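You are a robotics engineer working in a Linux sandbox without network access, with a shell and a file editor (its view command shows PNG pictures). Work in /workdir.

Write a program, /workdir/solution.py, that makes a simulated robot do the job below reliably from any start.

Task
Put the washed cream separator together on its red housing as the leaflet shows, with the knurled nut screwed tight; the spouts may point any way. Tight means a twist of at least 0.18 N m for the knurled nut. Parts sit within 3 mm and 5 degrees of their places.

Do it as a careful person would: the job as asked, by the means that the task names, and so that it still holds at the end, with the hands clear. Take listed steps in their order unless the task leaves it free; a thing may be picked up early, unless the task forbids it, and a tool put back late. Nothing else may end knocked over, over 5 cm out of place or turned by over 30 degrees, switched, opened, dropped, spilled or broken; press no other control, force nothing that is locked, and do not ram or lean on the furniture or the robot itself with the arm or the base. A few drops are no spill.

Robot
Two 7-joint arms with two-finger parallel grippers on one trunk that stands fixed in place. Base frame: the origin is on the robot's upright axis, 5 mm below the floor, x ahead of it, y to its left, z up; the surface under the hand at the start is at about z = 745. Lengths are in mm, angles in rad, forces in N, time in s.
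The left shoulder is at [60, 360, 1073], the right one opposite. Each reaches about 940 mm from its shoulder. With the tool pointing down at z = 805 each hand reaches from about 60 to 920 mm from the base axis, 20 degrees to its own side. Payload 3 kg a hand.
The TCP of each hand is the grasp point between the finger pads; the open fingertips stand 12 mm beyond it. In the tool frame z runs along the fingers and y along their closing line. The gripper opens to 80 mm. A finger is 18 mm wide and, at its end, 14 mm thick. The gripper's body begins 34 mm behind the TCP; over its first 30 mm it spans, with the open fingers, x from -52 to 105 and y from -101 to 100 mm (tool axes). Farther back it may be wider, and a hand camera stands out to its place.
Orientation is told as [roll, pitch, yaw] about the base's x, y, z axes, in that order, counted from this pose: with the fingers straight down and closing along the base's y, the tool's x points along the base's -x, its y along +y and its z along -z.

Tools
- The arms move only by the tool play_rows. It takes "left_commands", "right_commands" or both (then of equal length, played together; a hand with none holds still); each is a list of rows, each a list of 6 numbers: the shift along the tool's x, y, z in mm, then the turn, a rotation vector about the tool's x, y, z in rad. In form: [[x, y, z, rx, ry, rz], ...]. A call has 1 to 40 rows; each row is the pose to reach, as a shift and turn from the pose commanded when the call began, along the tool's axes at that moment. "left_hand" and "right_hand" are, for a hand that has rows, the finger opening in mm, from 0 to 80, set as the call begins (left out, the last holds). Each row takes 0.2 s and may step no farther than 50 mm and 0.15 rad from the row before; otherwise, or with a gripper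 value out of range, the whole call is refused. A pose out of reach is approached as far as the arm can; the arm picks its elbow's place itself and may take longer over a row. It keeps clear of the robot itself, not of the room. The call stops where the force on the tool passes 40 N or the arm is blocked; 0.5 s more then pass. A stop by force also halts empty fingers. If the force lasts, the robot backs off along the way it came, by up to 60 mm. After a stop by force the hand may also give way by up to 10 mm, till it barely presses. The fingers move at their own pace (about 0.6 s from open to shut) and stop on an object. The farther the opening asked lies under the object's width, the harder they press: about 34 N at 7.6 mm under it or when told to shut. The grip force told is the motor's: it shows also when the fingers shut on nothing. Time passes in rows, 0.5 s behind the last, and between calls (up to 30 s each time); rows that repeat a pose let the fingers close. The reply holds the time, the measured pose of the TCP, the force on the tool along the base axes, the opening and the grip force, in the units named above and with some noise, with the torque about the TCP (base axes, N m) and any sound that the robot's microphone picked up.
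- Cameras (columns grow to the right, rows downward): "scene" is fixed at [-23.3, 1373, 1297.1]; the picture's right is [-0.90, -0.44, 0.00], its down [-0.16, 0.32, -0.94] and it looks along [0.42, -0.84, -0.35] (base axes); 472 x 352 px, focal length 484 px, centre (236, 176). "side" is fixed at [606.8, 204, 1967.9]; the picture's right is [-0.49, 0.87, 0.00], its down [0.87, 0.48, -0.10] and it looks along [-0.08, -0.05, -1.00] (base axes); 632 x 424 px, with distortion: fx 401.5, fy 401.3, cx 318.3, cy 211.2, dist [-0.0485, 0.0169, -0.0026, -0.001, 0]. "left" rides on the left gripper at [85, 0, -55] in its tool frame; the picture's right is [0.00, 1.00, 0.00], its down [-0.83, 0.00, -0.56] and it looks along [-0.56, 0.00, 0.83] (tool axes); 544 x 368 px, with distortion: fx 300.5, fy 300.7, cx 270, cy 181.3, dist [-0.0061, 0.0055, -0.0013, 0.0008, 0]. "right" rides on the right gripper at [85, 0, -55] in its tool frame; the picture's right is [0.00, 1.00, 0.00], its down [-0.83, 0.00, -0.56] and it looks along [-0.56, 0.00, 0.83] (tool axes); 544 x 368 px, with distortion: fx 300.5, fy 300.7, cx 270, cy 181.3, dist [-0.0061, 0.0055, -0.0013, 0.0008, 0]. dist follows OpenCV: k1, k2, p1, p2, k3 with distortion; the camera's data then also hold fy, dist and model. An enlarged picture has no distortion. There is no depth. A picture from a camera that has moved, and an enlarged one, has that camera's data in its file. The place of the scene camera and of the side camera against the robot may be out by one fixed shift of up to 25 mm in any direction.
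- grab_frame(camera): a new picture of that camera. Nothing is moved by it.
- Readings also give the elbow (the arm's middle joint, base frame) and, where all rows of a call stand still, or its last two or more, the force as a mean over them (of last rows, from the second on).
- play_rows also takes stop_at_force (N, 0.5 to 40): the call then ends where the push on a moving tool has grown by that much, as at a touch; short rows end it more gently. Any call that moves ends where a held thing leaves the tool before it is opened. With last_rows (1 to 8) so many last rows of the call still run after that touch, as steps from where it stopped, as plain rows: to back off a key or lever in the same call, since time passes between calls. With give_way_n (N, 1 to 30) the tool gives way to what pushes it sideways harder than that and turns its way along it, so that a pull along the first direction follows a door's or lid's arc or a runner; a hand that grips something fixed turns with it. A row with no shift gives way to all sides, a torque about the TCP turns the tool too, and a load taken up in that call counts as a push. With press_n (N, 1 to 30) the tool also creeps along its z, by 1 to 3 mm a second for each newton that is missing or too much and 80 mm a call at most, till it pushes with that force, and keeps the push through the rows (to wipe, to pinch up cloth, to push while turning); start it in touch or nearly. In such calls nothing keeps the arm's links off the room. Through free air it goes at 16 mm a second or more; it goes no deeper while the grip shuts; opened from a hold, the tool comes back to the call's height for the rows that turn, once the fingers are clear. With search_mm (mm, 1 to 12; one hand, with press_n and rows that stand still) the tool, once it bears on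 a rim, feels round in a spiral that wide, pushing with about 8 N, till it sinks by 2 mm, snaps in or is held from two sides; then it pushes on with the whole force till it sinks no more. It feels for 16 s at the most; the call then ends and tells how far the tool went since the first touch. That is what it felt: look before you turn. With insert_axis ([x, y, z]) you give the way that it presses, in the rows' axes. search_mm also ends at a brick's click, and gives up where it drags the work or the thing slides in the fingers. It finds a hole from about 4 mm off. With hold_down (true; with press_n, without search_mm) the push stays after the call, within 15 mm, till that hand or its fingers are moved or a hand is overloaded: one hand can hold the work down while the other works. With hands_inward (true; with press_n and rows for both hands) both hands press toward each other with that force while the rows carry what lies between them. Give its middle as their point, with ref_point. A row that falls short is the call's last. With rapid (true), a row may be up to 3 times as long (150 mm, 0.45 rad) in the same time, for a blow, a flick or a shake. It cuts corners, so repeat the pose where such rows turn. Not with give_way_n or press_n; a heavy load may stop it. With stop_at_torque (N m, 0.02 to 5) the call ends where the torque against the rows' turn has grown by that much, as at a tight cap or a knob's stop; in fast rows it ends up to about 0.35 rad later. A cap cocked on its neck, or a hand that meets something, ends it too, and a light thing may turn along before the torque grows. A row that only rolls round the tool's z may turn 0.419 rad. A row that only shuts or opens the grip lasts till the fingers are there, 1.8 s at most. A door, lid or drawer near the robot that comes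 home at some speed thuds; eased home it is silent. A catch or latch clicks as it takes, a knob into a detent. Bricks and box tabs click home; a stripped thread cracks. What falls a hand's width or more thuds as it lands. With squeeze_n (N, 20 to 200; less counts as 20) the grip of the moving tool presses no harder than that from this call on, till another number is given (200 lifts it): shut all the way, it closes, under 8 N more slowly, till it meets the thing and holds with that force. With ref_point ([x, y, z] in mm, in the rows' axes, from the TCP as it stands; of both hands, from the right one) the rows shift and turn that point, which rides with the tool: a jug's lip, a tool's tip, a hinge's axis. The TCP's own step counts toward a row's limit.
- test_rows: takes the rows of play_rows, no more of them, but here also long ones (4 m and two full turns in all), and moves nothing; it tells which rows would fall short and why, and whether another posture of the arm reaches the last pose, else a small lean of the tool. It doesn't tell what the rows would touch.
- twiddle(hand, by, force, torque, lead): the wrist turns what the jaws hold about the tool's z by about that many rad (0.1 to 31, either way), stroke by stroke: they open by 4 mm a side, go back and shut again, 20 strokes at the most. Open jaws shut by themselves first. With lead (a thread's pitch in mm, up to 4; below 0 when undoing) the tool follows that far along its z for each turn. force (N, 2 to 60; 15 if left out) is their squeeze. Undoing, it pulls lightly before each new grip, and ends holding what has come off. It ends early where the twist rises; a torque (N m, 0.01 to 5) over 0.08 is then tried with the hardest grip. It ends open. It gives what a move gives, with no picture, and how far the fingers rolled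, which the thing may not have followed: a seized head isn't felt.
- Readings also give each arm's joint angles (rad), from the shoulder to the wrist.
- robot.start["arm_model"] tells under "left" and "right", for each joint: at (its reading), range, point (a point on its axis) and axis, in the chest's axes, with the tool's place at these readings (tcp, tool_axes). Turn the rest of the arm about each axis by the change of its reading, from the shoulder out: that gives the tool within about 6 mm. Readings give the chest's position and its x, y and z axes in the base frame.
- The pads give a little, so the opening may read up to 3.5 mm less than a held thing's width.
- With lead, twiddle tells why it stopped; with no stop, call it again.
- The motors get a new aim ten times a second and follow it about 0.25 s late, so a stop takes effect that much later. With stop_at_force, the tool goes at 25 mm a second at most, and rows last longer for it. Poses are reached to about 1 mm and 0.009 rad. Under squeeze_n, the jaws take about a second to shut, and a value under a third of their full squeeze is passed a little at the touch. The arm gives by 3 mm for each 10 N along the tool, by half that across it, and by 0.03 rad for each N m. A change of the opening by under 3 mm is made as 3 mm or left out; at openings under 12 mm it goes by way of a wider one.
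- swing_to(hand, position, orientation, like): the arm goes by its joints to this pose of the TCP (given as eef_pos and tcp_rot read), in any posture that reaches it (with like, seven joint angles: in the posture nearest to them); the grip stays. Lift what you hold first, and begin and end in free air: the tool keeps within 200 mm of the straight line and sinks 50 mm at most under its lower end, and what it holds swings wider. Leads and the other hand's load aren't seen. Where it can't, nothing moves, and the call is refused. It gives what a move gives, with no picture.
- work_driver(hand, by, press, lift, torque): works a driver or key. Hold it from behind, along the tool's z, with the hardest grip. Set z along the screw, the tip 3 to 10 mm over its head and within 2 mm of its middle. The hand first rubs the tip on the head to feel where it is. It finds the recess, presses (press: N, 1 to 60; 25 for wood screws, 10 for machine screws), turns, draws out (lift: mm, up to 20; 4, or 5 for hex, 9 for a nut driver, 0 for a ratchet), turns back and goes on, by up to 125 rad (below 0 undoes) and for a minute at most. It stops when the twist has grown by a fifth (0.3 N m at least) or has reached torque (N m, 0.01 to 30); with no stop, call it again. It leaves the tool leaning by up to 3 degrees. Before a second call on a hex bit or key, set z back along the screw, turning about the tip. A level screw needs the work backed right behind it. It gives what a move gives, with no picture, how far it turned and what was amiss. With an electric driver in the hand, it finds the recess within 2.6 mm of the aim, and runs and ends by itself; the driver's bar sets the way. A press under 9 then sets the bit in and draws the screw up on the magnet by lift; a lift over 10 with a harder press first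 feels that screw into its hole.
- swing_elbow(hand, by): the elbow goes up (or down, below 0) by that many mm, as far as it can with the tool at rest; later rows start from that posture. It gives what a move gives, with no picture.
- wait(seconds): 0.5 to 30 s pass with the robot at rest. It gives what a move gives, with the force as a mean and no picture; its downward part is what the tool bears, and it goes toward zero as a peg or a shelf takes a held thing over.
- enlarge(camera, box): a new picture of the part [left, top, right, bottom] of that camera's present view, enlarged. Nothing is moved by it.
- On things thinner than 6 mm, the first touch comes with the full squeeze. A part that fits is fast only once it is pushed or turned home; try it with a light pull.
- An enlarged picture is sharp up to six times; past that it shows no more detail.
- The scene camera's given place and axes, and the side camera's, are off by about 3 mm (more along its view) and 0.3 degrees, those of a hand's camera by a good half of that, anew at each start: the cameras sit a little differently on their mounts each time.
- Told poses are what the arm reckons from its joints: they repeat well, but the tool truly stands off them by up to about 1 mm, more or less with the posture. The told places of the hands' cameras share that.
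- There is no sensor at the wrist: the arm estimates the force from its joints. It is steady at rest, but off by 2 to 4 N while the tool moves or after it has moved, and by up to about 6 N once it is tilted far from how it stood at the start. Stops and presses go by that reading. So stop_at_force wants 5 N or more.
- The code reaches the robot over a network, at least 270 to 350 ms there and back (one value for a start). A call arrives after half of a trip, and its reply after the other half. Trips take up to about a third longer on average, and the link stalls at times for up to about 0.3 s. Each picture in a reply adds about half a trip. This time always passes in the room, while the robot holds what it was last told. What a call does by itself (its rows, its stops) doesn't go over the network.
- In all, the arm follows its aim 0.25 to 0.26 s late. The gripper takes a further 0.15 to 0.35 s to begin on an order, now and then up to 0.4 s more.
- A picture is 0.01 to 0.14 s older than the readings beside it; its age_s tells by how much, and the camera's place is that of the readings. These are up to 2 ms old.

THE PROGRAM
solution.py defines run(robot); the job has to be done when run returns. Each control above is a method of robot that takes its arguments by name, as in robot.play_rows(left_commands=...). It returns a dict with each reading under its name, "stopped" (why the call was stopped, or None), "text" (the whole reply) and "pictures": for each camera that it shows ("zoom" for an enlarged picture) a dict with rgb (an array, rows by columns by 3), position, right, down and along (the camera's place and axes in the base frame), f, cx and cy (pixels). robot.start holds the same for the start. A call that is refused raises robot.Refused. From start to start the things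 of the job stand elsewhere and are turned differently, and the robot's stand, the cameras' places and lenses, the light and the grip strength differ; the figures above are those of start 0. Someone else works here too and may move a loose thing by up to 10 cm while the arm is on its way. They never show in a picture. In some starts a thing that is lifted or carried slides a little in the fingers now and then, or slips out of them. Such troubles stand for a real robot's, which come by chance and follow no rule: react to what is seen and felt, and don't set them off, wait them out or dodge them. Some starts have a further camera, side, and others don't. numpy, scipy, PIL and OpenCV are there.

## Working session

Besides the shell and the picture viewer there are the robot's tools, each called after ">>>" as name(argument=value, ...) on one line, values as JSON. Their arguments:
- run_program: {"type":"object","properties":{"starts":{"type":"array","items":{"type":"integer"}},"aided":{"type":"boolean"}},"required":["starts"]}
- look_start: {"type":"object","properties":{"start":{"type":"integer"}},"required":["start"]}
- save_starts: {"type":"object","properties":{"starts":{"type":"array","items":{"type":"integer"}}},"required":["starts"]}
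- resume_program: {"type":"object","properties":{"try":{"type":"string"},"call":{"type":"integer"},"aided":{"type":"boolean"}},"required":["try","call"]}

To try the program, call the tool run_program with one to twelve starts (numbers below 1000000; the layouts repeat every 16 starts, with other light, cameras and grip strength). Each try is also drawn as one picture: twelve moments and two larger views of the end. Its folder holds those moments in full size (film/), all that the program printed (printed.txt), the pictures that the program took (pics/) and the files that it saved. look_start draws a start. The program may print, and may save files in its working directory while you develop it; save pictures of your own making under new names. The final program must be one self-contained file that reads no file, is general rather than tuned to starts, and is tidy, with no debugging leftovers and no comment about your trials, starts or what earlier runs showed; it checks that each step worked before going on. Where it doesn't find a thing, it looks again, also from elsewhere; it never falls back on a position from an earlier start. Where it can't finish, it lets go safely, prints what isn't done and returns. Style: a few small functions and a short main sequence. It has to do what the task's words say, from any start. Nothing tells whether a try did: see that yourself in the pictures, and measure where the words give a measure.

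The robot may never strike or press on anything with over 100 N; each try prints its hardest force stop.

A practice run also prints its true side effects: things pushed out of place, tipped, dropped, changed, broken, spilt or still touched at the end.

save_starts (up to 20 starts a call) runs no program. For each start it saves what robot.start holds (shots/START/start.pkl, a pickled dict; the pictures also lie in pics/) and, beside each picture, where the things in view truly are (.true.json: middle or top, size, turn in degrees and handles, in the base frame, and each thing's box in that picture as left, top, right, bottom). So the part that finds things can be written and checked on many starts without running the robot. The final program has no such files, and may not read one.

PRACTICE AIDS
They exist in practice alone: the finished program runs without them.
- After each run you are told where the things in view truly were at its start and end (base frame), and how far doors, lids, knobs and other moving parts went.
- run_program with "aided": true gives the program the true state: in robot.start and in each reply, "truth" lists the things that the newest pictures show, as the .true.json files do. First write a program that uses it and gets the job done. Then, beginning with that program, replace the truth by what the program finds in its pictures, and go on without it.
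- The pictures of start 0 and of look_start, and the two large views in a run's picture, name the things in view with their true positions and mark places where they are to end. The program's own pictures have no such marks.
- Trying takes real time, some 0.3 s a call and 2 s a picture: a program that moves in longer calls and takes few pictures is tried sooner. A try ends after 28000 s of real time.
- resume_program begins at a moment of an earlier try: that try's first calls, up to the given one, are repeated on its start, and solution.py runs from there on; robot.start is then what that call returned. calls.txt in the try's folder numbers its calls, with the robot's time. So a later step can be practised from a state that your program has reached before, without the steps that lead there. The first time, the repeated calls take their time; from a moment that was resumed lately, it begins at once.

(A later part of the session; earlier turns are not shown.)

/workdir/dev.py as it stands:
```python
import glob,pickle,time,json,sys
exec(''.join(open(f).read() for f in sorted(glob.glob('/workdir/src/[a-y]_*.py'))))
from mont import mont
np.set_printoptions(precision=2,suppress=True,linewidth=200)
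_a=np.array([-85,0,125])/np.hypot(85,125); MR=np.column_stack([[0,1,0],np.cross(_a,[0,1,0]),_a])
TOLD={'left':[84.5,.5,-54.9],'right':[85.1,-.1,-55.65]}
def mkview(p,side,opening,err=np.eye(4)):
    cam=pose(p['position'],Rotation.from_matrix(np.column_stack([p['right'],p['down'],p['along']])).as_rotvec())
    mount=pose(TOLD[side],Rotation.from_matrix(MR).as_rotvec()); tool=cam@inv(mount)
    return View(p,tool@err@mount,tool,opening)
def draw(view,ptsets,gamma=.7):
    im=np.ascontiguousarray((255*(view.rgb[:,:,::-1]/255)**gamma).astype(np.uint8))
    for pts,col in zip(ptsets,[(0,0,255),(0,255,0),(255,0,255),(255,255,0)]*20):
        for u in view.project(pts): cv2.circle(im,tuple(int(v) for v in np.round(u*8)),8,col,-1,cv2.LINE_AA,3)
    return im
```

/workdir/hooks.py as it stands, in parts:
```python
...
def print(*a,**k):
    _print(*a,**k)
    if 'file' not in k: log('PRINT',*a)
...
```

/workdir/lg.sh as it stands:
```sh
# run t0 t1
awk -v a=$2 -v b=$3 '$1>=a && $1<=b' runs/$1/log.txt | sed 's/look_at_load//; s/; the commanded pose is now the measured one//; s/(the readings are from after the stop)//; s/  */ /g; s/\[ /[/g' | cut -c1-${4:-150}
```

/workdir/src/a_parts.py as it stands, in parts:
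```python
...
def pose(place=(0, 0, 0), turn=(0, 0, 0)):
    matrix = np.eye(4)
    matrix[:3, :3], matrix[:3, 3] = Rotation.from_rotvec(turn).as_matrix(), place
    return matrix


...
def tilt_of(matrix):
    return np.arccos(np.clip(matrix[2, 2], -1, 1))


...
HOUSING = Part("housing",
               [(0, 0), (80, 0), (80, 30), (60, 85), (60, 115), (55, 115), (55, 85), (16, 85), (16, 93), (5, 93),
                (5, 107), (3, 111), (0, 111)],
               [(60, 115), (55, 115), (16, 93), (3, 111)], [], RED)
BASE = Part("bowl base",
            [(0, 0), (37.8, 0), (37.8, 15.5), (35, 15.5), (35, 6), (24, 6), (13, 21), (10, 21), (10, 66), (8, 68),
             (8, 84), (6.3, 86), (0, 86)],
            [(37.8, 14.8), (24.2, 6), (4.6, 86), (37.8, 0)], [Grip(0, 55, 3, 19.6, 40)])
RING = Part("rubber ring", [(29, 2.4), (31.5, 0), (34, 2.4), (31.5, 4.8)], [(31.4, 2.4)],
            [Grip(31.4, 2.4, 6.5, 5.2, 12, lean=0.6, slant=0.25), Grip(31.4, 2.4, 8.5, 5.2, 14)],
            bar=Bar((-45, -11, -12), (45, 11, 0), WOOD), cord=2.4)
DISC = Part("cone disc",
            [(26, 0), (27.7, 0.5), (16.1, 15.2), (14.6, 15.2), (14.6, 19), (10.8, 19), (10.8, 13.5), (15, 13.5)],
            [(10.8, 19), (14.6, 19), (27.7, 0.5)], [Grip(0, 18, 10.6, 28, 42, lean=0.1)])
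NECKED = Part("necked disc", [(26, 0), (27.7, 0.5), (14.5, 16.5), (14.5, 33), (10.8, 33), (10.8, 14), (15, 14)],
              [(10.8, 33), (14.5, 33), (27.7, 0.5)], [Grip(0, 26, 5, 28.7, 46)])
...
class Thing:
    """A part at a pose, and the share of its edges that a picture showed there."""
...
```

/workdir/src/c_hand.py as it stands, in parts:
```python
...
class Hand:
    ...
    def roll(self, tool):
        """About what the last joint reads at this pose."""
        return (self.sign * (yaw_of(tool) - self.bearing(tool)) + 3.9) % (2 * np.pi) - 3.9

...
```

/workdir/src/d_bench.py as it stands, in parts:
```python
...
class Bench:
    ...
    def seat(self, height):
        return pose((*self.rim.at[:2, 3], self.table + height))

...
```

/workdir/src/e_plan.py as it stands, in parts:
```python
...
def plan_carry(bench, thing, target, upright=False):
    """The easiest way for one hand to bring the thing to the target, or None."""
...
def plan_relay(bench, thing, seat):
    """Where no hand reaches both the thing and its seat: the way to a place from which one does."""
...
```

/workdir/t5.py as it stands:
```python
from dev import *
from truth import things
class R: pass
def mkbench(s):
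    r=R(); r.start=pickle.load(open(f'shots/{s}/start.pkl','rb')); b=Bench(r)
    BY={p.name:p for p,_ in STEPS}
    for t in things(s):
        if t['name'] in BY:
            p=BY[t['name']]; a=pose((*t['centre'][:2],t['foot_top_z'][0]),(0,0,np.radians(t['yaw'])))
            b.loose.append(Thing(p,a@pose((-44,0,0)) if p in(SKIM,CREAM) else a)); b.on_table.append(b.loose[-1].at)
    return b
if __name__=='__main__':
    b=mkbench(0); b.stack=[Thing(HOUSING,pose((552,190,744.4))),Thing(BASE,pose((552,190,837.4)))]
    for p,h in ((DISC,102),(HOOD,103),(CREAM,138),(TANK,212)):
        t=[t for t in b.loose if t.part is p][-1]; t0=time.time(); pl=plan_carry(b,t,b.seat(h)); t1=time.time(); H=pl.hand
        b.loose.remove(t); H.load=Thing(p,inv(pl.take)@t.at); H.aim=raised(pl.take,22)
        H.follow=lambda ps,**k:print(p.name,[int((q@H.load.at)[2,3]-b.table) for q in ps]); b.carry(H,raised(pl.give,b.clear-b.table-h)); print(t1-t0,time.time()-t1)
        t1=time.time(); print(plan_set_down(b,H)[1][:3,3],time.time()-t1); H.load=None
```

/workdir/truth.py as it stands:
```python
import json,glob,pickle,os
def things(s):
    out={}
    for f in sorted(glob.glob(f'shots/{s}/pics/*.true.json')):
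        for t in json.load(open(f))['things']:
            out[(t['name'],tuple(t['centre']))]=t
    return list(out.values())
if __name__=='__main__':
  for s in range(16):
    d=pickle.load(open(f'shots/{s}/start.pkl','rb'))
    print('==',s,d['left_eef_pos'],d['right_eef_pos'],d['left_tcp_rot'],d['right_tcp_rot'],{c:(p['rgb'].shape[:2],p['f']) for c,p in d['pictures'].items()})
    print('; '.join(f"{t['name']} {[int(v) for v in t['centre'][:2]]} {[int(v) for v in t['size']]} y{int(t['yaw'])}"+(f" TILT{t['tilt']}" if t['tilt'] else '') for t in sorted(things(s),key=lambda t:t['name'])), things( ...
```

```bash
cd /workdir && for s in 34 43 23 38; do echo == $s; grep "CYCLE\|check_seat.*cream\|TROUBLE" runs/028_start$s/log.txt | sed 's/  */ /g; s/\[ /[/g' | awk '/check_seat/{for(i=1;i<=NF;i++) if($i=="tilt") printf "%s ",$(i+1); next} /TROUBLE/{print; next}' | cut -c1-420; echo; done; t=$(grep "TROUBLE" runs/028_start23/log.txt | head -1 | awk '{print $1}'); sh lg.sh 028_start23 $((t-30)) $((t+40)) 170
```

```text
== 34
0.2 0.2 0.3 0.3 0.4 0.3 0.2 0.3 0.4 0.4 0.3 0.3 0.3 

== 43
 752 TROUBLE right stopped in row 10 (right hand): the held thing left the tool; the commanded pose is now the measured one [761.1 -171.6 803.1] goal [732.5 -63.7 980.3] [2.5 -0.2 -0.8] 0.0 [-0.1 0.9 0.4 1.4 -0.4 0.9 -0.5]
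0.1 0.3 0.2 0.3 0.4 0.4 0.3 0.3 0.3 0.3 0.2 0.3 0.2 

== 23
0.2 0.3 0.3 0.2 0.4 0.3  969 TROUBLE right stopped in row 1 (right hand): the force on the tool passed its limit at 40 N (the readings are from after the stop); the commanded pose is now the measured one [720.8 -114.5 915.4] goal [720.9 -114.9 916.4] [-0.5 -1.3 0.4] 5.2 [0.4 0.6 0. 1.5 0. 1. 0.2]
0.3 0.2 0.3 0.2 0.3 0.3 0.3 

== 38
0.2 0.3 0.2 0.3 0.3 0.2 0.2 0.3 0.2 0.2 0.3 0.3 0.2 

 941 feel left 0.4 [0.3 -0.2 -0.7] [-0.2 -0.3 0.6]
 941 v135 <line_up cream spout [710.6 -58.1 885.3] tilt 0.3 d [0.1 0. -0.1] q 0.98 op 3.6
 941 v135 follow_rim<line_up skim milk spout [710.7 -57.7 844.8] tilt 0.0 d [0.4 0.3 0. ] q 0.93 op 3.6
 949 feel left 0.4 [-0.5 -0.6 -0.1] [0.2 0.1 0.8]
 949 v136 <enter_rim cream spout [710.5 -58.3 879. ] tilt 0.2 d [-0.1 -0. -0.1] q 0.98 op 3.6
 949 ENTER cream spout True 0.6
 951 feel left -0.1 [0.1 -0.8 -0.2] [0. 0.4 0.1]
 951 v137 <lower_on_seat cream spout [711. -58.3 877.2] tilt 0.3 d [0. -0. 0.1] q 0.98 op 3.6
 956 v138 check_seat<bring cream spout [710.1 -58.5 875.1] tilt 0.3 d [-0.6 -0.8 0.3] q 0.98 op 13.7
 956 SEAT cream spout True cpu 93
 956 CYCLE 6 -0.3
 956 PLAN cream spout [710.1 -58.5] ('right', 'cost 0.41', 'rolls 0.17 -0.08', 'lean 0.00')
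 959 v139 approach<take cream spout [710.6 -58.1 875.1] tilt 0.0 d [0.5 0.4 0.2] q 0.99 op 13.7
 965 feel left 0.5 [0.1 0.9 -0.1] [-0.4 -0.8 1.2]
 969 TROUBLE right stopped in row 1 (right hand): the force on the tool passed its limit at 40 N [720.8 -114.5 915.4] goal [720.9 -114.9 916.4] [-0.5 -1.3 0.4] 5.2 [0.4 0
 972 feel left -0.1 [0.1 0.2 0.2] [-0.5 -1.2 -0.5]
 976 PRINT cream spout: stopped in row 1 (right hand): the force on the tool passed its limit at 40 N 
 978 v140 check_seat<clear_stack cream spout [710.1 -59.6 875.3] tilt 0.3 d [-0.6 -1.9 0.4] q 0.97 op 79.9
 978 SEAT cream spout True cpu 94
 980 SCAN [620.4 -114.9] 3 cpu 95
 980 CYCLE 7 1.2
 980 PLAN cream spout [710.1 -59.6] ('right', 'cost 0.41', 'rolls 0.17 -0.08', 'lean 0.00')
 984 v141 approach<take cream spout [710.3 -58.9 874.8] tilt 0.0 d [0.2 0.7 -0. ] q 0.98 op 13.5
 994 feel left 0.5 [-0. 0.5 -0.4] [-0.9 0.2 0.5]
 1002 v142 <take cream spout [710.2 -59.2 897.7] tilt 0.4 d [0.4 0.3 0.4] q 1.00 op 3.6
 1004 v143 <line_up cream spout [710.9 -57.1 935. ] tilt 0.2 d [0. -0. -0.2] q 0.97 op 3.6
 1004 v143 follow_rim<line_up skim milk spout [710.3 -58.6 845.3] tilt 0.0 d [-0.4 -0.9 0.5] q 0.92 op 3.6
```

```bash
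cd /workdir && ls shots | tr '\n' ' '; cat > t9.py <<'E'
from t5 import *
b=mkbench(9); 
z=[t for t in b.loose if t.part is NECKED][0].at[2,3]
b.stack=[Thing(HOUSING,pose((690,-6,z))),Thing(BASE,pose((690,-6,z+93)))]
b.loose=[t for t in b.loose if t.part not in (BASE,RING,DISC)]
print([(t.part.name,t.at[:2,3]) for t in b.loose])
t=[t for t in b.loose if t.part is NECKED][0]
for xy in ((852.6,-57.7),(880,-50),(890,-90),(830,-10),(800,0)):
  t.at[:2,3]=xy
  for l in (0.3,0.6):
    NECKED.grips[0].lean=l
    p=plan_carry(b,t,b.seat(126)); print(xy,l,p and (p.hand.side,p.cost,np.pi-tilt_of(p.take),p.hand.roll(p.take)))
    try: p,pl=plan_relay(b,t,b.seat(126)); print('  relay',p.hand.side,p.cost,np.pi-tilt_of(p.take),pl[:2,3])
    except Trouble as e: print('  ',e)
E
python t9.py; grep -h "check_seat.*ring" runs/02[248]_start*/log.txt | sed 's/.*tilt/tilt/; s/  */ /g' | cut -c1-45 | paste - - -
```

```text
0 1 10 11 12 13 14 15 16 17 18 19 2 20 21 22 23 24 25 26 27 28 29 3 30 31 32 4 48 5 6 64 7 8 80 9 [('necked disc', array([793., -91.])), ('bowl hood', array([615., 463.])), ('skim milk spout', array([ 747.36, -208.33])), ('cream spout', array([ 619.64, -389.67])), ('float chamber', array([584., 177.])), ('float', array([557., 305.])), ('milk tank', array([821., 413.])), ('knurled nut', array([ 529., -324.]))]
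(852.6, -57.7) 0.3 None
   the necked disc is out of reach
(852.6, -57.7) 0.6 ('right', np.float64(4.673873990479814), np.float64(0.3999999999999999), np.float64(0.0))
  relay right 4.673873990479814 0.3999999999999999 [ 497.5 -408. ]
(880, -50) 0.3 None
   the necked disc is out of reach
(880, -50) 0.6 None
   the necked disc is out of reach
(890, -90) 0.3 None
   the necked disc is out of reach
(890, -90) 0.6 ('right', np.float64(4.899388380579747), np.float64(0.5000000000000004), np.float64(0.0))
  relay right 4.899388380579747 0.5000000000000004 [ 497.5 -408. ]
(830, -10) 0.3 None
   the necked disc is out of reach
(830, -10) 0.6 None
   the necked disc is out of reach
(800, 0) 0.3 None
   the necked disc is out of reach
(800, 0) 0.6 None
   the necked disc is out of reach
tilt 0.4 d [-0.4 -0.3 0.2] q 0.94 op 39.7	tilt 0.3 d [ 0.1 -0.7 -0.8] q 0.75 op 12.2	tilt 0.4 d [ 0.4 -0.1 0. ] q 0.78 op 41.9
tilt 0.1 d [-0.4 -0.4 0.2] q 0.88 op 41.9	tilt 0.4 d [-0.5 -0.2 0.3] q 0.90 op 42.2	tilt 0.3 d [ 0.2 -0.3 0.2] q 0.78 op 41.9
tilt 0.2 d [ 0.1 -0.2 0.5] q 0.91 op 45.8	tilt 0.4 d [-0.1 -0.2 -0.5] q 0.90 op 56.6	tilt 0.1 d [ 0.5 -1.5 -0.5] q 0.88 op 48.0
tilt 0.3 d [-0.1 0.1 0. ] q 0.94 op 12.2	tilt 0.2 d [-0.3 -0.8 -0.1] q 0.97 op 14.1	tilt 0.4 d [-0.4 0.3 0.4] q 0.96 op 14.4
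tilt 0.1 d [-0.5 -0.5 0.7] q 0.92 op 21.1	tilt 0.4 d [-1. -1.2 -0.4] q 0.94 op 35.8	tilt 0.4 d [-0.5 -0.6 0.8] q 0.92 op 39.8
tilt 0.8 d [-0.1 -0.7 -0.1] q 0.75 op 12.4	tilt 0.1 d [-0.2 -0.5 0.2] q 0.77 op 42.5	tilt 0.4 d [-0.4 -0.4 0.3] q 0.90 op 41.6
tilt 0.5 d [-0.3 -0. 0.1] q 0.89 op 41.5	tilt 0.2 d [ 0.1 -0.5 0.8] q 0.88 op 46.4	tilt 0.1 d [ 0.4 -0. 0.5] q 0.92 op 56.4
tilt 0.6 d [-0.9 1. 0.4] q 0.90 op 48.5	tilt 0.2 d [-0.4 -0. 0.4] q 0.99 op 11.9	tilt 0.2 d [-0.3 0.4 0.3] q 0.98 op 13.6
tilt 0.3 d [-1.1 -0.6 1. ] q 0.85 op 13.6	tilt 0.2 d [-0.4 -0.8 0.4] q 0.93 op 20.6	tilt 0.4 d [-0.9 -0.9 0.9] q 0.80 op 35.8
tilt 0.4 d [ 0.1 -0.4 0.4] q 0.97 op 39.9	tilt 0.4 d [-0.1 -0.8 -0.6] q 0.84 op 12.3	tilt 0.3 d [-0. -0.6 0.5] q 0.89 op 42.3
tilt 0.2 d [-0.5 -0.9 0.2] q 0.91 op 41.7	tilt 0.3 d [-0.4 0. 0.1] q 0.88 op 42.0	tilt 0.3 d [ 0.2 0.2 -0.1] q 0.81 op 41.7
tilt 0.1 d [-0.2 0.3 0.2] q 0.94 op 46.2	tilt 0.2 d [ 0.1 -0.9 0.5] q 0.88 op 56.4	tilt 0.5 d [ 0.5 -1.5 -0. ] q 0.89 op 48.3
tilt 0.3 d [-0.7 0.5 0.3] q 0.99 op 11.7	tilt 0.3 d [-0.5 -0.1 0.1] q 0.98 op 13.8	tilt 0.3 d [-1. -1.2 0.7] q 0.97 op 13.5
tilt 0.3 d [-0.8 0.3 0.8] q 0.95 op 21.0	tilt 0.4 d [ 0.1 -0.9 0.9] q 0.96 op 36.3	tilt 0.3 d [-0.7 0.1 0.1] q 0.96 op 39.9
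tilt 0.4 d [-0.2 0.2 -0.6] q 0.92 op 12.2	tilt 0.3 d [ 0.2 0.1 -0. ] q 0.86 op 42.0	tilt 0.1 d [-0.4 -0.3 0.1] q 0.89 op 42.0
tilt 0.4 d [ 0. -0.2 0.2] q 0.83 op 41.6	tilt 0.1 d [ 0.3 -0.4 0.1] q 0.82 op 42.3	tilt 0.3 d [0.4 0.2 0.5] q 0.90 op 46.2
tilt 0.4 d [ 1.5 -0.4 -0.4] q 0.92 op 56.0	tilt 0.6 d [ 1. -1.6 0.1] q 0.83 op 47.9	tilt 0.3 d [-0.2 0.3 0.2] q 0.98 op 11.5
tilt 0.1 d [ 0.1 -0.4 0.3] q 0.98 op 13.6	tilt 0.1 d [-0.4 -0.5 -0.1] q 0.90 op 13.6	tilt 0.8 d [ 0.4 -0.8 -0.6] q 0.88 op 20.6
tilt 0.3 d [-0.2 -0.5 0.4] q 0.93 op 40.0	tilt 0.5 d [ 0.6 -1.2 -0.6] q 0.89 op 12.1	tilt 0.1 d [ 0. -0.5 0. ] q 0.82 op 41.6
tilt 0.3 d [-0.6 -0.2 0.1] q 0.89 op 41.6	tilt 0.5 d [-0.6 -0.6 0.5] q 0.80 op 41.6	tilt 0.4 d [-0.1 -0.3 -0.2] q 0.78 op 42.1
tilt 0.1 d [-0.1 -0.3 0.4] q 0.89 op 46.1	tilt 0.2 d [ 0.7 0.1 -0.4] q 0.90 op 56.2	tilt 0.8 d [-0. -0.7 -0.9] q 0.90 op 47.5
tilt 0.3 d [0.2 0.4 0.2] q 0.99 op 12.4	tilt 0.2 d [-0.8 -0.4 0.1] q 0.98 op 14.2	tilt 0.2 d [-0.6 1.1 0.1] q 0.92 op 14.0
tilt 0.3 d [-0.1 -0.7 0.1] q 0.94 op 20.9	tilt 0.1 d [-0.9 -1. -0.3] q 0.95 op 36.2	tilt 0.4 d [-0.1 0.6 0.5] q 0.93 op 39.8
tilt 0.2 d [ 0.2 -0.6 -1.1] q 0.83 op 12.3	tilt 0.2 d [-0.1 0.3 -0.2] q 0.83 op 41.7	tilt 0.4 d [-0.4 -0.3 0.3] q 0.88 op 41.7
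tilt 0.1 d [-0.3 -0.1 -0.6] q 0.88 op 42.0	tilt 0.3 d [ 0.3 0.5 -0.5] q 0.86 op 41.7	tilt 0.1 d [ 0.1 -0.1 0.6] q 0.91 op 45.9
tilt 0.1 d [ 0.9 -0.3 0.3] q 0.93 op 56.3	tilt 0.9 d [-0.6 0.6 0.1] q 0.92 op 47.9	tilt 0.1 d [-0.1 -0.2 -0.3] q 0.99 op 12.0
tilt 0.1 d [ 0.3 0.2 -0.4] q 0.98 op 14.3	tilt 0.4 d [-0.3 -0.9 0.5] q 0.92 op 13.7	tilt 0.5 d [-0.4 1.1 0.4] q 0.95 op 20.7
tilt 0.2 d [-0.5 1.7 -0. ] q 0.89 op 35.6	tilt 0.3 d [-0.2 0.1 0.3] q 0.97 op 40.0	tilt 2.8 d [ 0.8 -0.2 1.8] q 0.97 op 12.4
tilt 3.1 d [ 0.8 -0.2 -4.2] q 0.96 op 12.4	tilt 0.5 d [ 0.6 -0.7 -0.3] q 0.83 op 80.0	tilt 0.2 d [ 0.7 -0.5 0.2] q 0.88 op 42.2
tilt 0.3 d [-0.3 -0.6 0.4] q 0.94 op 42.2	tilt 0.3 d [ 0.1 -0.5 0.2] q 0.89 op 42.2	tilt 0.2 d [ 0.8 -0.1 0. ] q 0.90 op 41.5
tilt 0.1 d [0.1 0.2 0.5] q 0.93 op 46.2	tilt 0.2 d [-0.1 -0.3 0.1] q 0.88 op 56.1	tilt 1.2 d [ 0.6 -1.1 0.3] q 0.83 op 48.0
tilt 0.2 d [-0.6 -0.3 0.4] q 0.97 op 11.8	tilt 0.2 d [-0.1 0.5 0.2] q 0.98 op 13.6	tilt 0.2 d [ 0. -0. 0.2] q 0.94 op 13.6
tilt 0.3 d [-0.4 0.2 0.3] q 0.97 op 20.5	tilt 0.1 d [-0.2 -1.5 -0.1] q 0.95 op 36.3	tilt 0.3 d [-0.5 0.4 0.6] q 0.94 op 39.8
tilt 0.2 d [ 0.3 -0.8 -1.4] q 0.86 op 12.3	tilt 0.3 d [ 0.5 -1. -0.5] q 0.83 op 41.8	tilt 0.1 d [-0.3 -0. 0.6] q 0.85 op 41.9
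tilt 0.3 d [-0.1 -0.3 0.4] q 0.82 op 41.9	tilt 0.2 d [0.2 0. 0.3] q 0.80 op 41.9	tilt 0.3 d [0.3 0.1 0.8] q 0.91 op 46.2
tilt 0.3 d [ 0.2 0.3 -0.5] q 0.90 op 55.5	tilt 0.5 d [ 1.5 -1.3 -0.2] q 0.86 op 47.9	tilt 0.2 d [-0.1 0.1 0.4] q 0.97 op 12.3
tilt 0.3 d [-0.3 0.4 -0.2] q 0.97 op 14.3	tilt 0.1 d [-0.5 -0.2 -0.3] q 0.91 op 14.5	tilt 0.7 d [ 0.2 -0.5 0.2] q 0.91 op 21.4
tilt 0.1 d [ 0.1 0. -0.7] q 0.95 op 35.8	tilt 0.1 d [ 0.4 -0.2 1. ] q 0.92 op 39.8	tilt 0.3 d [ 0.6 -0.1 0.2] q 0.84 op 12.2
tilt 1.9 d [-0.6 0.6 2.4] q 0.77 op 41.8	tilt 1.9 d [-0.5 0.6 -3.6] q 0.77 op 41.8	tilt 1.3 d [-0.3 0.1 1.2] q 0.82 op 42.5
tilt 0.1 d [0.7 0. 0.3] q 0.87 op 42.2	tilt 0.1 d [0.2 0. 0.1] q 0.85 op 42.0	tilt 0.2 d [ 0.2 -0.1 0.4] q 0.91 op 45.6
tilt 0.2 d [ 1. -0.4 0.7] q 0.96 op 55.7	tilt 0.6 d [-1.1 1.2 -0.1] q 0.91 op 48.0	tilt 0.2 d [-0.8 0.4 0.8] q 0.97 op 12.0
tilt 0.2 d [ 0.6 -0.3 0.6] q 0.96 op 14.2	tilt 0.1 d [0.6 0.1 1. ] q 0.84 op 13.9	tilt 0.5 d [-1. -0.3 0.7] q 0.93 op 21.1
tilt 0.2 d [0.3 1.2 1. ] q 0.82 op 35.8	tilt 0.6 d [-0.1 -0.1 0.3] q 0.96 op 40.0	tilt 0.4 d [ 0.4 -0.9 -0.6] q 0.79 op 11.7
tilt 0.4 d [-0.7 -0.1 0.5] q 0.89 op 42.5	tilt 0.5 d [-0.8 -0.3 0.2] q 0.89 op 42.1	tilt 0.6 d [-0.6 -0.4 -0. ] q 0.84 op 41.8
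tilt 0.4 d [0.1 0.2 0.1] q 0.82 op 41.6	tilt 0.2 d [-0.2 0.7 0.2] q 0.94 op 45.5	tilt 0.6 d [ 0.7 -1.1 0.3] q 0.93 op 56.2
tilt 0.1 d [ 0.6 -0.8 0.1] q 0.89 op 47.9	tilt 0.4 d [-1. 0.1 0.5] q 0.99 op 12.2	tilt 0.4 d [0.2 0.2 0.4] q 0.97 op 14.0
tilt 0.5 d [-1.7 0.8 0.3] q 0.97 op 14.0	tilt 0.5 d [ 1.4 -0.2 0.1] q 0.94 op 21.4	tilt 0.1 d [ 0.7 0.3 -0.6] q 0.96 op 36.4
tilt 0.2 d [-0.1 0.2 0.4] q 0.92 op 40.0	tilt 0.5 d [ 0.5 0.4 -0.1] q 0.84 op 12.1	tilt 0.6 d [ 0.6 1. -0.3] q 0.71 op 41.7
tilt 0.2 d [0.3 0.1 0.7] q 0.85 op 42.0	tilt 0.3 d [0.9 0. 0.2] q 0.74 op 41.8	tilt 0.5 d [ 0.3 -0.2 -0. ] q 0.79 op 41.8
tilt 0.4 d [ 0.5 -0.5 0.6] q 0.91 op 46.1	tilt 0.6 d [ 0.9 -0.5 -0. ] q 0.92 op 56.4	tilt 0.5 d [-0.1 -0.6 -0.5] q 0.85 op 47.9
tilt 0.1 d [ 0.1 -0.3 0.2] q 0.98 op 12.6	tilt 0.1 d [ 0. -0.1 0.3] q 0.98 op 13.6	tilt 0.1 d [-0.1 0.1 0.4] q 0.90 op 13.9
tilt 0.9 d [-0.3 0.1 0.5] q 0.97 op 21.4	tilt 0.2 d [ 0.5 -0.4 0.2] q 0.90 op 35.7	tilt 0.0 d [-0.3 0.5 0.5] q 0.95 op 40.0
tilt 0.3 d [ 0.2 0.7 -0.6] q 0.85 op 12.2	tilt 0.2 d [ 0.1 1. -0.2] q 0.84 op 42.2	tilt 0.3 d [0.3 1. 0.3] q 0.85 op 42.2
tilt 0.2 d [0.4 0.3 0.3] q 0.80 op 41.9	tilt 0.7 d [ 0.9 0.5 -0.4] q 0.76 op 41.8	tilt 0.2 d [-0.6 0.1 0.8] q 0.92 op 45.8
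tilt 0.3 d [-0.3 -0.2 0.5] q 0.89 op 56.5	tilt 0.7 d [ 0.4 -1.2 -0.4] q 0.87 op 48.2	tilt 0.2 d [ 0.2 0. -0.1] q 0.97 op 12.3
tilt 0.1 d [ 0.1 -0.1 -0.1] q 0.93 op 14.6	tilt 0.2 d [-0.4 -0.5 0.1] q 0.96 op 14.2	tilt 0.4 d [-0.2 -0.3 -0.5] q 0.95 op 21.0
tilt 0.3 d [ 0.1 -1. -0.2] q 0.92 op 35.7	tilt 0.5 d [ 0.1 -0. 0.3] q 0.94 op 39.6	tilt 0.4 d [-0. -0.1 -0.3] q 0.89 op 12.2
tilt 0.0 d [-0. 0.1 -0. ] q 0.89 op 42.1	tilt 0.1 d [-0.3 0.2 0.3] q 0.88 op 42.5	tilt 0.2 d [-0.2 -0.3 0.4] q 0.77 op 41.8
tilt 0.5 d [0.4 0.1 0.6] q 0.69 op 41.4	tilt 0.5 d [-0.5 -0.2 1.1] q 0.89 op 46.4	tilt 0.1 d [ 0.1 -0.2 0. ] q 0.93 op 56.2
tilt 1.0 d [-0.8 0.8 1.3] q 0.91 op 47.9	tilt 0.2 d [ 0.3 -0.4 0.9] q 0.98 op 11.9	tilt 0.1 d [ 0.6 0.1 -0.5] q 0.98 op 14.4
tilt 0.3 d [ 0.1 0.1 -0.9] q 0.89 op 14.4	tilt 0.4 d [-0.3 0.2 -0.3] q 0.89 op 20.9	tilt 0.3 d [-0.9 1.2 -0.3] q 0.92 op 35.6
tilt 0.1 d [ 0.1 -0.2 -0.3] q 0.93 op 40.0	tilt 0.5 d [ 0.2 -1.3 -0.7] q 0.78 op 12.2	tilt 0.3 d [ 1. -1. -1.1] q 0.66 op 41.6
tilt 0.2 d [-0.9 0.2 0.3] q 0.88 op 41.9	tilt 0.3 d [-0.6 -0.4 0.5] q 0.87 op 42.6	tilt 0.1 d [-0.4 0.6 0. ] q 0.86 op 42.2
tilt 0.1 d [-1. -0.3 1. ] q 0.92 op 46.1	tilt 0.4 d [ 0.7 -0.5 -0.5] q 0.93 op 56.3	tilt 1.2 d [ 0.6 -0.5 1.5] q 0.88 op 48.3
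tilt 0.3 d [-0.4 -0.4 0.5] q 0.96 op 12.2	tilt 0.2 d [-0.3 0.6 0. ] q 0.98 op 14.4	tilt 0.0 d [-0.2 -1.2 -0.7] q 0.87 op 14.4
tilt 0.5 d [-0.5 0.4 0.8] q 0.95 op 20.8	tilt 0.1 d [ 0.6 0.3 -0.2] q 0.88 op 35.8	tilt 0.2 d [ 0. -0.4 0.3] q 0.96 op 39.5
tilt 0.2 d [ 0.4 -0.5 -0.7] q 0.80 op 11.9	tilt 0.2 d [ 0.4 0.2 -0. ] q 0.83 op 41.6	tilt 0.1 d [ 0.1 0.2 -0.2] q 0.83 op 41.6
tilt 0.1 d [ 0.3 -0.5 -0.4] q 0.73 op 41.6	tilt 0.4 d [ 0.4 0.2 -0.4] q 0.82 op 41.6	tilt 0.3 d [ 0.6 -0.7 0.3] q 0.91 op 45.5
tilt 0.3 d [ 0.8 0. -0.7] q 0.92 op 56.3	tilt 0.6 d [ 0.4 -1.5 0.2] q 0.87 op 47.9	tilt 0.1 d [ 0.1 -0.5 0. ] q 0.96 op 11.9
tilt 0.0 d [ 0.2 -0.2 0.3] q 0.98 op 13.6	tilt 0.2 d [-0.9 1. -1. ] q 0.96 op 14.0	tilt 1.2 d [ 0.8 -1.8 -0.8] q 0.93 op 20.6
tilt 0.1 d [ 0.4 -1.4 -0. ] q 0.88 op 35.7	tilt 0.5 d [-0.1 0.5 0. ] q 0.96 op 39.6	tilt 0.7 d [ 0.3 -0.5 -1.4] q 0.89 op 11.9
tilt 0.4 d [ 0. -0.1 -0.2] q 0.77 op 41.4	tilt 0.1 d [-0.6 -0.2 0.8] q 0.86 op 42.1	tilt 0.3 d [-0.2 0.2 0.6] q 0.81 op 41.8
tilt 0.1 d [ 0. -0.2 0.9] q 0.77 op 42.1	tilt 0.2 d [-0.1 0.2 1.2] q 0.92 op 46.1	tilt 0.1 d [ 1. 0.1 -0.4] q 0.86 op 55.4
tilt 0.3 d [ 0.9 -1. 0.8] q 0.85 op 48.2	tilt 0.3 d [-0.6 0.3 0.7] q 0.97 op 12.2	tilt 7.5 d [5.1 2.6 8.1] q 0.96 op 13.7
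tilt 7.7 d [5.2 2.5 2. ] q 0.97 op 13.7	tilt 3.8 d [ 4.4 1. -2.4] q 0.26 op 14.0	tilt 11.7 d [-1.6 7.1 0.3] q 0.92 op 14.0
tilt 0.3 d [-2. 0.3 -0.9] q 0.97 op 13.7	tilt 0.3 d [-0.3 0.7 -1.2] q 0.93 op 14.4	tilt 0.0 d [-1.5 -0.2 -0.2] q 0.97 op 21.6
tilt 0.3 d [-0.8 -1.3 0.1] q 0.91 op 35.6	tilt 0.3 d [-0.3 -0.1 0.4] q 0.95 op 39.8	tilt 0.3 d [ 0.5 -1. -0.6] q 0.93 op 12.2
tilt 0.0 d [ 0.9 -0.6 0.5] q 0.78 op 42.1	tilt 0.1 d [-0.5 -0.4 1. ] q 0.87 op 41.9	tilt 0.4 d [0.2 0.2 0.5] q 0.86 op 42.1
tilt 0.2 d [ 0.9 -0.8 0.4] q 0.77 op 41.6	tilt 0.1 d [-0.4 0.3 0.8] q 0.91 op 45.8	tilt 0.5 d [-0.6 -0.1 -0.2] q 0.89 op 56.4
tilt 0.2 d [ 0.7 -1.2 0.4] q 0.84 op 48.1	tilt 0.2 d [-0.1 0.2 1.2] q 0.91 op 12.2	tilt 0.3 d [ 0.4 -0.2 0. ] q 0.97 op 14.0
tilt 0.2 d [-1.3 0.3 -0.1] q 0.97 op 14.3	tilt 0.3 d [-1.1 -0.1 0.1] q 0.89 op 20.8	tilt 0.2 d [-0.8 -0.6 0. ] q 0.93 op 35.9
tilt 0.3 d [ 0.1 -0.1 -0.3] q 0.93 op 39.8	tilt 0.1 d [ 0.4 -1.4 -1.1] q 0.93 op 12.2	tilt 0.4 d [-0.5 -0.7 0.6] q 0.80 op 41.5
tilt 0.2 d [ 0.4 -0. 0.8] q 0.88 op 41.7	tilt 0.3 d [-0.6 -0.6 0.7] q 0.88 op 41.5	tilt 0.3 d [ 0.2 0.3 -0.3] q 0.77 op 42.2
tilt 0.3 d [ 0.4 -0.5 -0.1] q 0.88 op 46.2	tilt 0.3 d [ 1.2 -0.4 -0.6] q 0.93 op 56.4	tilt 0.7 d [-1.5 0.8 0.9] q 0.94 op 48.1
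tilt 0.0 d [ 0. -0.5 0.1] q 0.99 op 12.1	tilt 0.2 d [0.6 0.4 0.5] q 0.95 op 13.8	tilt 0.1 d [-0.6 0.3 -0.8] q 0.93 op 13.6
tilt 0.6 d [ 0.4 -1.1 -0.9] q 0.98 op 20.6	tilt 0.2 d [ 1.1 -0.5 -0.4] q 0.95 op 35.7	tilt 0.3 d [ 0.1 -0.7 0.5] q 0.97 op 40.0
tilt 0.6 d [ 0. -1. -0.6] q 0.83 op 12.1	tilt 0.4 d [ 0. -0.5 -0.6] q 0.86 op 42.2	tilt 0.3 d [-0.1 -0.3 0.5] q 0.87 op 42.2
tilt 0.4 d [-0.8 -0.6 0.4] q 0.87 op 42.2	tilt 0.5 d [-0.3 -0.2 0.4] q 0.77 op 41.5	tilt 0.3 d [-0.3 0.1 0.7] q 0.94 op 45.9
tilt 0.5 d [ 0.7 -1. -0.2] q 0.92 op 56.4	tilt 0.1 d [ 0.8 -1.6 0.7] q 0.87 op 48.0	tilt 0.1 d [-0. -0.6 1. ] q 0.97 op 12.4
tilt 0.2 d [-0.3 0.3 -0.2] q 0.97 op 13.6	tilt 0.3 d [ 0.2 -0.2 -0.5] q 0.97 op 13.9	tilt 0.5 d [-0.8 0.2 0.2] q 0.96 op 20.8
tilt 0.3 d [ 0.1 -0.3 -0.5] q 0.93 op 36.0	tilt 0.3 d [ 0.1 -0.3 0.5] q 0.92 op 39.5	tilt 0.3 d [ 0.6 -0.1 -0.2] q 0.81 op 12.2
tilt 0.1 d [-0.3 -0.3 0.8] q 0.86 op 42.0	tilt 0.3 d [-0.1 -0.7 0.4] q 0.88 op 42.0	tilt 0.4 d [ 0.3 -0.3 0.6] q 0.82 op 41.6
tilt 0.2 d [ 0.3 -0.8 0.6] q 0.79 op 42.2	tilt 0.3 d [ 0.4 -0.4 0.9] q 0.91 op 46.2	tilt 0.9 d [ 1.2 -0.4 0.5] q 0.90 op 56.0
tilt 0.3 d [ 0.3 -1.2 1.2] q 0.85 op 47.9	tilt 0.2 d [-0.5 -0.4 0.4] q 0.98 op 12.5	tilt 0.2 d [-0.5 0.5 0. ] q 0.92 op 13.7
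tilt 0.0 d [-0.5 -1.5 0.9] q 0.92 op 13.7	tilt 0.9 d [ 0.4 0.1 -0.5] q 0.85 op 20.7	tilt 0.2 d [0.8 0.7 0.1] q 0.93 op 35.7
tilt 0.3 d [0.3 0.2 0.1] q 0.94 op 40.0	tilt 0.4 d [ 0.6 -0.3 -0.2] q 0.93 op 12.2	tilt 0.8 d [0.3 0.5 0. ] q 0.82 op 41.6
tilt 0.3 d [ 0.8 -0.6 0.3] q 0.85 op 41.6	tilt 0.2 d [0.1 0. 0.2] q 0.89 op 41.9	tilt 0.1 d [ 1.1 -0.3 0.1] q 0.84 op 42.2
tilt 0.1 d [0.5 0.1 0.6] q 0.92 op 46.1	tilt 0.4 d [ 1.2 -0.7 -0.2] q 0.89 op 56.0	tilt 0.6 d [ 0.4 -1. 1.2] q 0.87 op 48.3
tilt 0.1 d [ 0.2 -0.7 0.1] q 0.97 op 12.5	tilt 0.1 d [-0.3 1.3 -0. ] q 0.98 op 14.1	tilt 0.1 d [-1.2 -0.3 0. ] q 0.94 op 14.1
tilt 0.5 d [ 0.8 -1.3 -0.5] q 0.97 op 20.8	tilt 0.2 d [-0.1 -0.6 -0.2] q 0.91 op 36.2	tilt 0.4 d [-0.6 0.7 1.4] q 0.89 op 39.8
tilt 0.3 d [ 0. -0.8 0.1] q 0.76 op 12.2	tilt 0.1 d [ 0.2 -1. -0.5] q 0.75 op 41.8	tilt 0.2 d [-0.5 0.3 0.7] q 0.83 op 42.0
tilt 0.1 d [ 0. -0.2 0.7] q 0.84 op 42.0	tilt 0.1 d [-0.5 0.7 1.1] q 0.69 op 41.8	tilt 0.6 d [-0.4 0.6 2.1] q 0.89 op 46.0
tilt 0.2 d [ 0.7 -0.3 0.4] q 0.92 op 55.5	tilt 0.8 d [ 1.8 -1.3 0.5] q 0.86 op 47.8	tilt 0.5 d [-0.3 0.4 0.6] q 0.97 op 12.0
tilt 0.4 d [0.1 0.3 0.6] q 0.95 op 14.2	tilt 0.2 d [-0.4 -0.6 -1.2] q 0.88 op 14.5	tilt 0.6 d [-0.6 -0.1 -0.1] q 0.90 op 20.8
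tilt 0.3 d [ 0.6 -1.3 -0.2] q 0.89 op 35.8	tilt 0.3 d [-0. 0.4 -0.2] q 0.91 op 39.9	tilt 0.3 d [ 0.3 0. -0.9] q 0.84 op 12.2
tilt 0.3 d [ 0.1 -0.1 -0.4] q 0.80 op 41.6	tilt 0.3 d [ 0.4 -0.7 0.2] q 0.82 op 42.0	tilt 0.2 d [ 0. -0.4 0.4] q 0.82 op 42.0
tilt 0.2 d [ 0.6 0.1 -0.2] q 0.76 op 42.0	tilt 0.2 d [ 0. -0.3 0.3] q 0.87 op 46.5	tilt 0.4 d [ 0.9 -0.7 -0.5] q 0.90 op 56.0
tilt 0.7 d [-1.5 0.5 1.1] q 0.92 op 47.9	tilt 0.1 d [-0.1 -0.3 0.5] q 0.98 op 11.9	tilt 6.7 d [4.8 0.4 4.3] q 0.97 op 14.3
tilt 6.8 d [ 4.9 0.5 -1.8] q 0.97 op 14.3	tilt 0.2 d [-1. -0.4 -0. ] q 0.94 op 13.6	tilt 0.1 d [ 0.6 -0.2 0.1] q 0.86 op 14.3
tilt 1.8 d [ 3.5 -2.3 1.9] q 0.50 op 20.6	tilt 6.1 d [ 4.2 -4.2 -0.4] q 0.45 op 20.6	tilt 0.0 d [-0.3 0.1 0.2] q 0.94 op 40.0
tilt 0.2 d [ 0.7 -0.3 -0.4] q 0.83 op 12.6	tilt 1.1 d [-0.1 0.1 0.5] q 0.76 op 41.4	tilt 1.3 d [-0.6 0. 0.1] q 0.85 op 42.2
tilt 1.3 d [-0.4 0.2 0.1] q 0.80 op 41.8	tilt 1.6 d [0.1 0.4 0.2] q 0.75 op 41.8	tilt 1.6 d [-0.4 -0.1 0.5] q 0.93 op 45.5
tilt 0.5 d [ 1.1 -0.4 0. ] q 0.94 op 56.2	tilt 0.5 d [ 0.3 -1.1 0.2] q 0.87 op 47.4	tilt 0.1 d [-0.5 -0.1 0.1] q 0.97 op 12.6
tilt 0.0 d [0.5 0.6 0.1] q 0.96 op 14.4	tilt 0.2 d [-1.4 -0.6 -0.1] q 0.88 op 13.7	tilt 0.8 d [ 0.5 0.4 -0.2] q 0.90 op 20.7
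tilt 0.3 d [ 1.4 0.2 -0.5] q 0.86 op 36.3	tilt 0.4 d [-0.9 -0. 0.2] q 0.90 op 39.8	tilt 2.5 d [0.1 0.8 2.1] q 0.85 op 12.4
tilt 2.7 d [ 0.1 0.8 -4. ] q 0.86 op 12.4	tilt 0.8 d [ 0.2 -0.5 -1. ] q 0.91 op 80.0	tilt 0.4 d [ 0. -0.2 -0.3] q 0.78 op 42.5
tilt 0.3 d [-0.9 -0.4 0.4] q 0.89 op 41.6	tilt 0.4 d [ 0.3 -0.1 -0.1] q 0.88 op 42.5	tilt 0.3 d [-0.2 0.1 -0.2] q 0.79 op 41.8
tilt 0.2 d [ 0.1 0.2 -0. ] q 0.93 op 46.2	tilt 0.4 d [ 0.5 -0.7 -0.5] q 0.89 op 56.5	tilt 0.4 d [-0.8 -0.3 0.3] q 0.92 op 40.0
tilt 0.6 d [0.1 0. 0.1] q 0.84 op 12.1	tilt 0.7 d [-0.3 0.9 0.3] q 0.78 op 41.6	tilt 0.3 d [ 0.1 -0.3 0.5] q 0.84 op 42.1
tilt 0.4 d [-0. -0.3 0.2] q 0.82 op 41.9	tilt 0.3 d [ 0.2 -0.1 0.2] q 0.81 op 42.1	tilt 0.2 d [-0.8 -0.4 1.1] q 0.96 op 46.1
tilt 0.1 d [-0.1 -0.1 0.2] q 0.83 op 56.0	tilt 0.3 d [-0.1 -1. 1.2] q 0.86 op 48.4	tilt 0.2 d [-0.8 -0.4 0.5] q 0.98 op 12.4
tilt 0.2 d [-0.2 1. 0.4] q 0.97 op 14.2	tilt 0.3 d [-0.4 -1.3 0.2] q 0.99 op 14.6	tilt 0.3 d [-0.5 0.8 -0.1] q 0.98 op 13.7
tilt 0.2 d [-0.3 -0.4 0. ] q 0.99 op 13.7	tilt 0.4 d [-0.7 -0.3 0.2] q 0.99 op 13.7	tilt 0.3 d [-0.6 -0.8 0.3] q 0.98 op 13.7
tilt 0.2 d [ 0.8 0.6 -0.1] q 0.98 op 13.7	tilt 0.3 d [-0.8 0.5 -0.4] q 0.99 op 13.7	tilt 0.2 d [-0.2 -0.2 0.3] q 0.99 op 13.7
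tilt 0.3 d [-1. -0.5 -0.3] q 0.98 op 13.7	tilt 0.3 d [-0.2 0.6 0.2] q 0.98 op 13.7	tilt 0.3 d [-0.3 0.2 0.1] q 0.98 op 13.7
tilt 0.1 d [-0.9 1.2 -0. ] q 0.93 op 14.0	tilt 0.3 d [ 0.6 -0.2 -0.4] q 0.94 op 20.9	tilt 0.3 d [ 1.3 0. -0.5] q 0.94 op 36.2
tilt 0.3 d [ 0.3 0.8 -0.1] q 0.96 op 40.0	tilt 2.9 d [0.2 0.6 2.2] q 0.91 op 12.4	tilt 3.1 d [ 0.2 0.6 -3.9] q 0.91 op 12.4
tilt 0.4 d [ 0.8 -1.1 -0.8] q 0.88 op 79.7	tilt 0.1 d [ 0.4 -0.3 0.4] q 0.87 op 42.2	tilt 0.3 d [-0.1 -0.4 0.3] q 0.92 op 42.2
tilt 0.4 d [-0. -0.2 0.4] q 0.87 op 42.2	tilt 0.1 d [-0.1 -0.1 0. ] q 0.90 op 41.5	tilt 0.5 d [ 0. 0.6 -0.3] q 0.96 op 40.0
tilt 0.4 d [ 0.3 -1. -1.6] q 0.87 op 11.9	tilt 0.4 d [-0.1 -0. 0.3] q 0.76 op 41.4	tilt 0.1 d [-0.2 -0.2 0.4] q 0.85 op 42.1
tilt 0.3 d [ 0.1 -0.2 0.2] q 0.78 op 41.8	tilt 0.2 d [0.1 0. 0.8] q 0.79 op 42.1	tilt 0.3 d [-0. -0.1 1.1] q 0.93 op 46.1
tilt 0.4 d [ 0.2 0.2 -0.4] q 0.86 op 55.4	tilt 0.5 d [ 1.1 -1.1 0.8] q 0.87 op 47.9	tilt 0.2 d [-0.5 -0.4 0.2] q 0.98 op 12.2
tilt 0.2 d [-0. 0.9 0.4] q 0.98 op 13.7	tilt 0.2 d [-0.8 -0.5 0.1] q 0.92 op 13.7	tilt 0.3 d [ 0.7 -0.2 -0.5] q 0.90 op 13.7
tilt 0.3 d [-0.5 -0. -0.3] q 0.91 op 13.7	tilt 0.4 d [0.3 0.4 0.1] q 0.92 op 13.7	tilt 0.3 d [-0.2 -0.1 -0.2] q 0.93 op 13.7
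tilt 0.2 d [-0.8 -0.2 -0.1] q 0.92 op 14.4	tilt 0.3 d [-0.9 -0.4 -0.1] q 0.95 op 14.4	tilt 0.4 d [0.2 0.1 0.4] q 0.91 op 14.4
tilt 0.4 d [-1.2 -0.3 -0.3] q 0.91 op 14.4	tilt 0.3 d [ 0.7 -0.1 0.4] q 0.91 op 14.4	tilt 0.3 d [-1.5 0.9 -0.1] q 0.90 op 14.4
tilt 0.3 d [-0.7 -0.2 -0.3] q 0.94 op 14.4	tilt 0.2 d [ 0.4 0.3 -0.8] q 0.95 op 14.4	tilt 0.2 d [-0.1 -0.9 -0.3] q 0.92 op 21.6
tilt 0.3 d [-0.4 -0.8 0.3] q 0.92 op 35.6	tilt 0.3 d [-0.3 0. 0.9] q 0.93 op 40.1	tilt 0.3 d [ 0.5 0.6 -0.3] q 0.82 op 12.2
tilt 0.2 d [ 0.4 -0.1 0.8] q 0.85 op 42.0	tilt 0.3 d [0.1 0.2 0.7] q 0.93 op 42.0	tilt 0.1 d [0.1 0.2 0.4] q 0.83 op 41.6
tilt 0.1 d [0.6 0. 1. ] q 0.82 op 41.6	tilt 0.3 d [ 0.5 -0. 1.1] q 0.92 op 46.2	tilt 0.8 d [ 1. -0.6 0.4] q 0.87 op 56.0
tilt 0.3 d [ 0.7 -1.6 1.2] q 0.80 op 47.9	tilt 0.2 d [-0.3 -0.4 0.6] q 0.99 op 12.5	tilt 0.2 d [ 0.7 0.4 -0.9] q 0.95 op 13.7
tilt 0.3 d [0.3 0.4 0.2] q 0.98 op 13.7	tilt 0.2 d [ 0.5 0.3 -0.3] q 0.99 op 13.7	tilt 0.3 d [-0.2 1. -0.2] q 0.99 op 13.7
tilt 0.3 d [ 0.2 0.8 -0.5] q 0.99 op 13.7	tilt 0.2 d [-0.5 1.3 0.5] q 0.99 op 13.7	tilt 0.2 d [-1.2 -0.1 0.5] q 0.98 op 13.7
tilt 0.3 d [0.5 0.1 0. ] q 0.99 op 13.7	tilt 0.2 d [-0.7 0.1 -0.1] q 0.98 op 13.7	tilt 0.2 d [-0.3 0.4 0.6] q 0.99 op 13.7
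tilt 0.3 d [0.3 0.3 0.1] q 0.98 op 13.7	tilt 0.3 d [-0.6 -0.2 -0.2] q 0.99 op 13.7	tilt 0.2 d [-1. 1.1 -0.7] q 0.98 op 13.7
tilt 0.0 d [ 0.6 -0.1 1.4] q 0.92 op 13.7	tilt 0.6 d [ 0.5 -0.5 0.1] q 0.87 op 20.5	tilt 0.2 d [ 0.3 -0.8 -0.2] q 0.92 op 35.7
tilt 0.4 d [-0.3 -0.2 0.2] q 0.90 op 39.9	tilt 0.6 d [ 0.8 -0.7 -0.5] q 0.83 op 12.2	tilt 1.9 d [-0. 0.6 0.7] q 0.86 op 41.6
tilt 0.2 d [ 0.7 -0.5 0. ] q 0.82 op 42.3	tilt 0.4 d [-0.4 -0.3 0.6] q 0.81 op 41.6	tilt 0.3 d [ 0.1 -0. -0.3] q 0.71 op 42.3
tilt 0.2 d [-0.5 -0.3 0.5] q 0.87 op 46.5	tilt 0.5 d [ 0.4 -0.9 -0.3] q 0.91 op 56.0	tilt 0.7 d [-1.4 0.5 1.3] q 0.90 op 47.9
tilt 0.1 d [-0.1 -0.3 -0.1] q 0.98 op 11.9	tilt 0.1 d [-0.7 -0. 0. ] q 0.98 op 14.0	tilt 0.3 d [-0.2 -0.5 -0.1] q 0.95 op 14.3
tilt 0.2 d [-0. -0.3 -0.1] q 0.95 op 14.3	tilt 0.3 d [ 0.1 0.1 -0.1] q 0.93 op 14.3	tilt 0.4 d [ 0.4 -0.1 -0.1] q 0.93 op 14.3
tilt 0.4 d [-0.7 -0.6 0.5] q 0.93 op 14.3	tilt 0.3 d [ 0.1 0.1 -0.4] q 0.95 op 14.3	tilt 0.3 d [-0.7 0.2 0. ] q 0.95 op 14.3
tilt 0.3 d [ 0.2 0.1 -0.4] q 0.95 op 14.3	tilt 0.3 d [ 0.7 0.2 -0.4] q 0.95 op 14.3	tilt 0.2 d [ 0.3 -0.4 -0.3] q 0.93 op 14.3
tilt 0.3 d [-0.7 -0.8 -0.2] q 0.96 op 14.3	tilt 0.2 d [ 0.1 0.4 -0.1] q 0.94 op 14.3	tilt 0.2 d [ 0.2 -0.8 0.2] q 0.84 op 14.3
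tilt 0.9 d [ 0.4 1.1 -1.8] q 0.82 op 21.0	tilt 0.2 d [-0.1 1.5 0.2] q 0.86 op 35.7	
```

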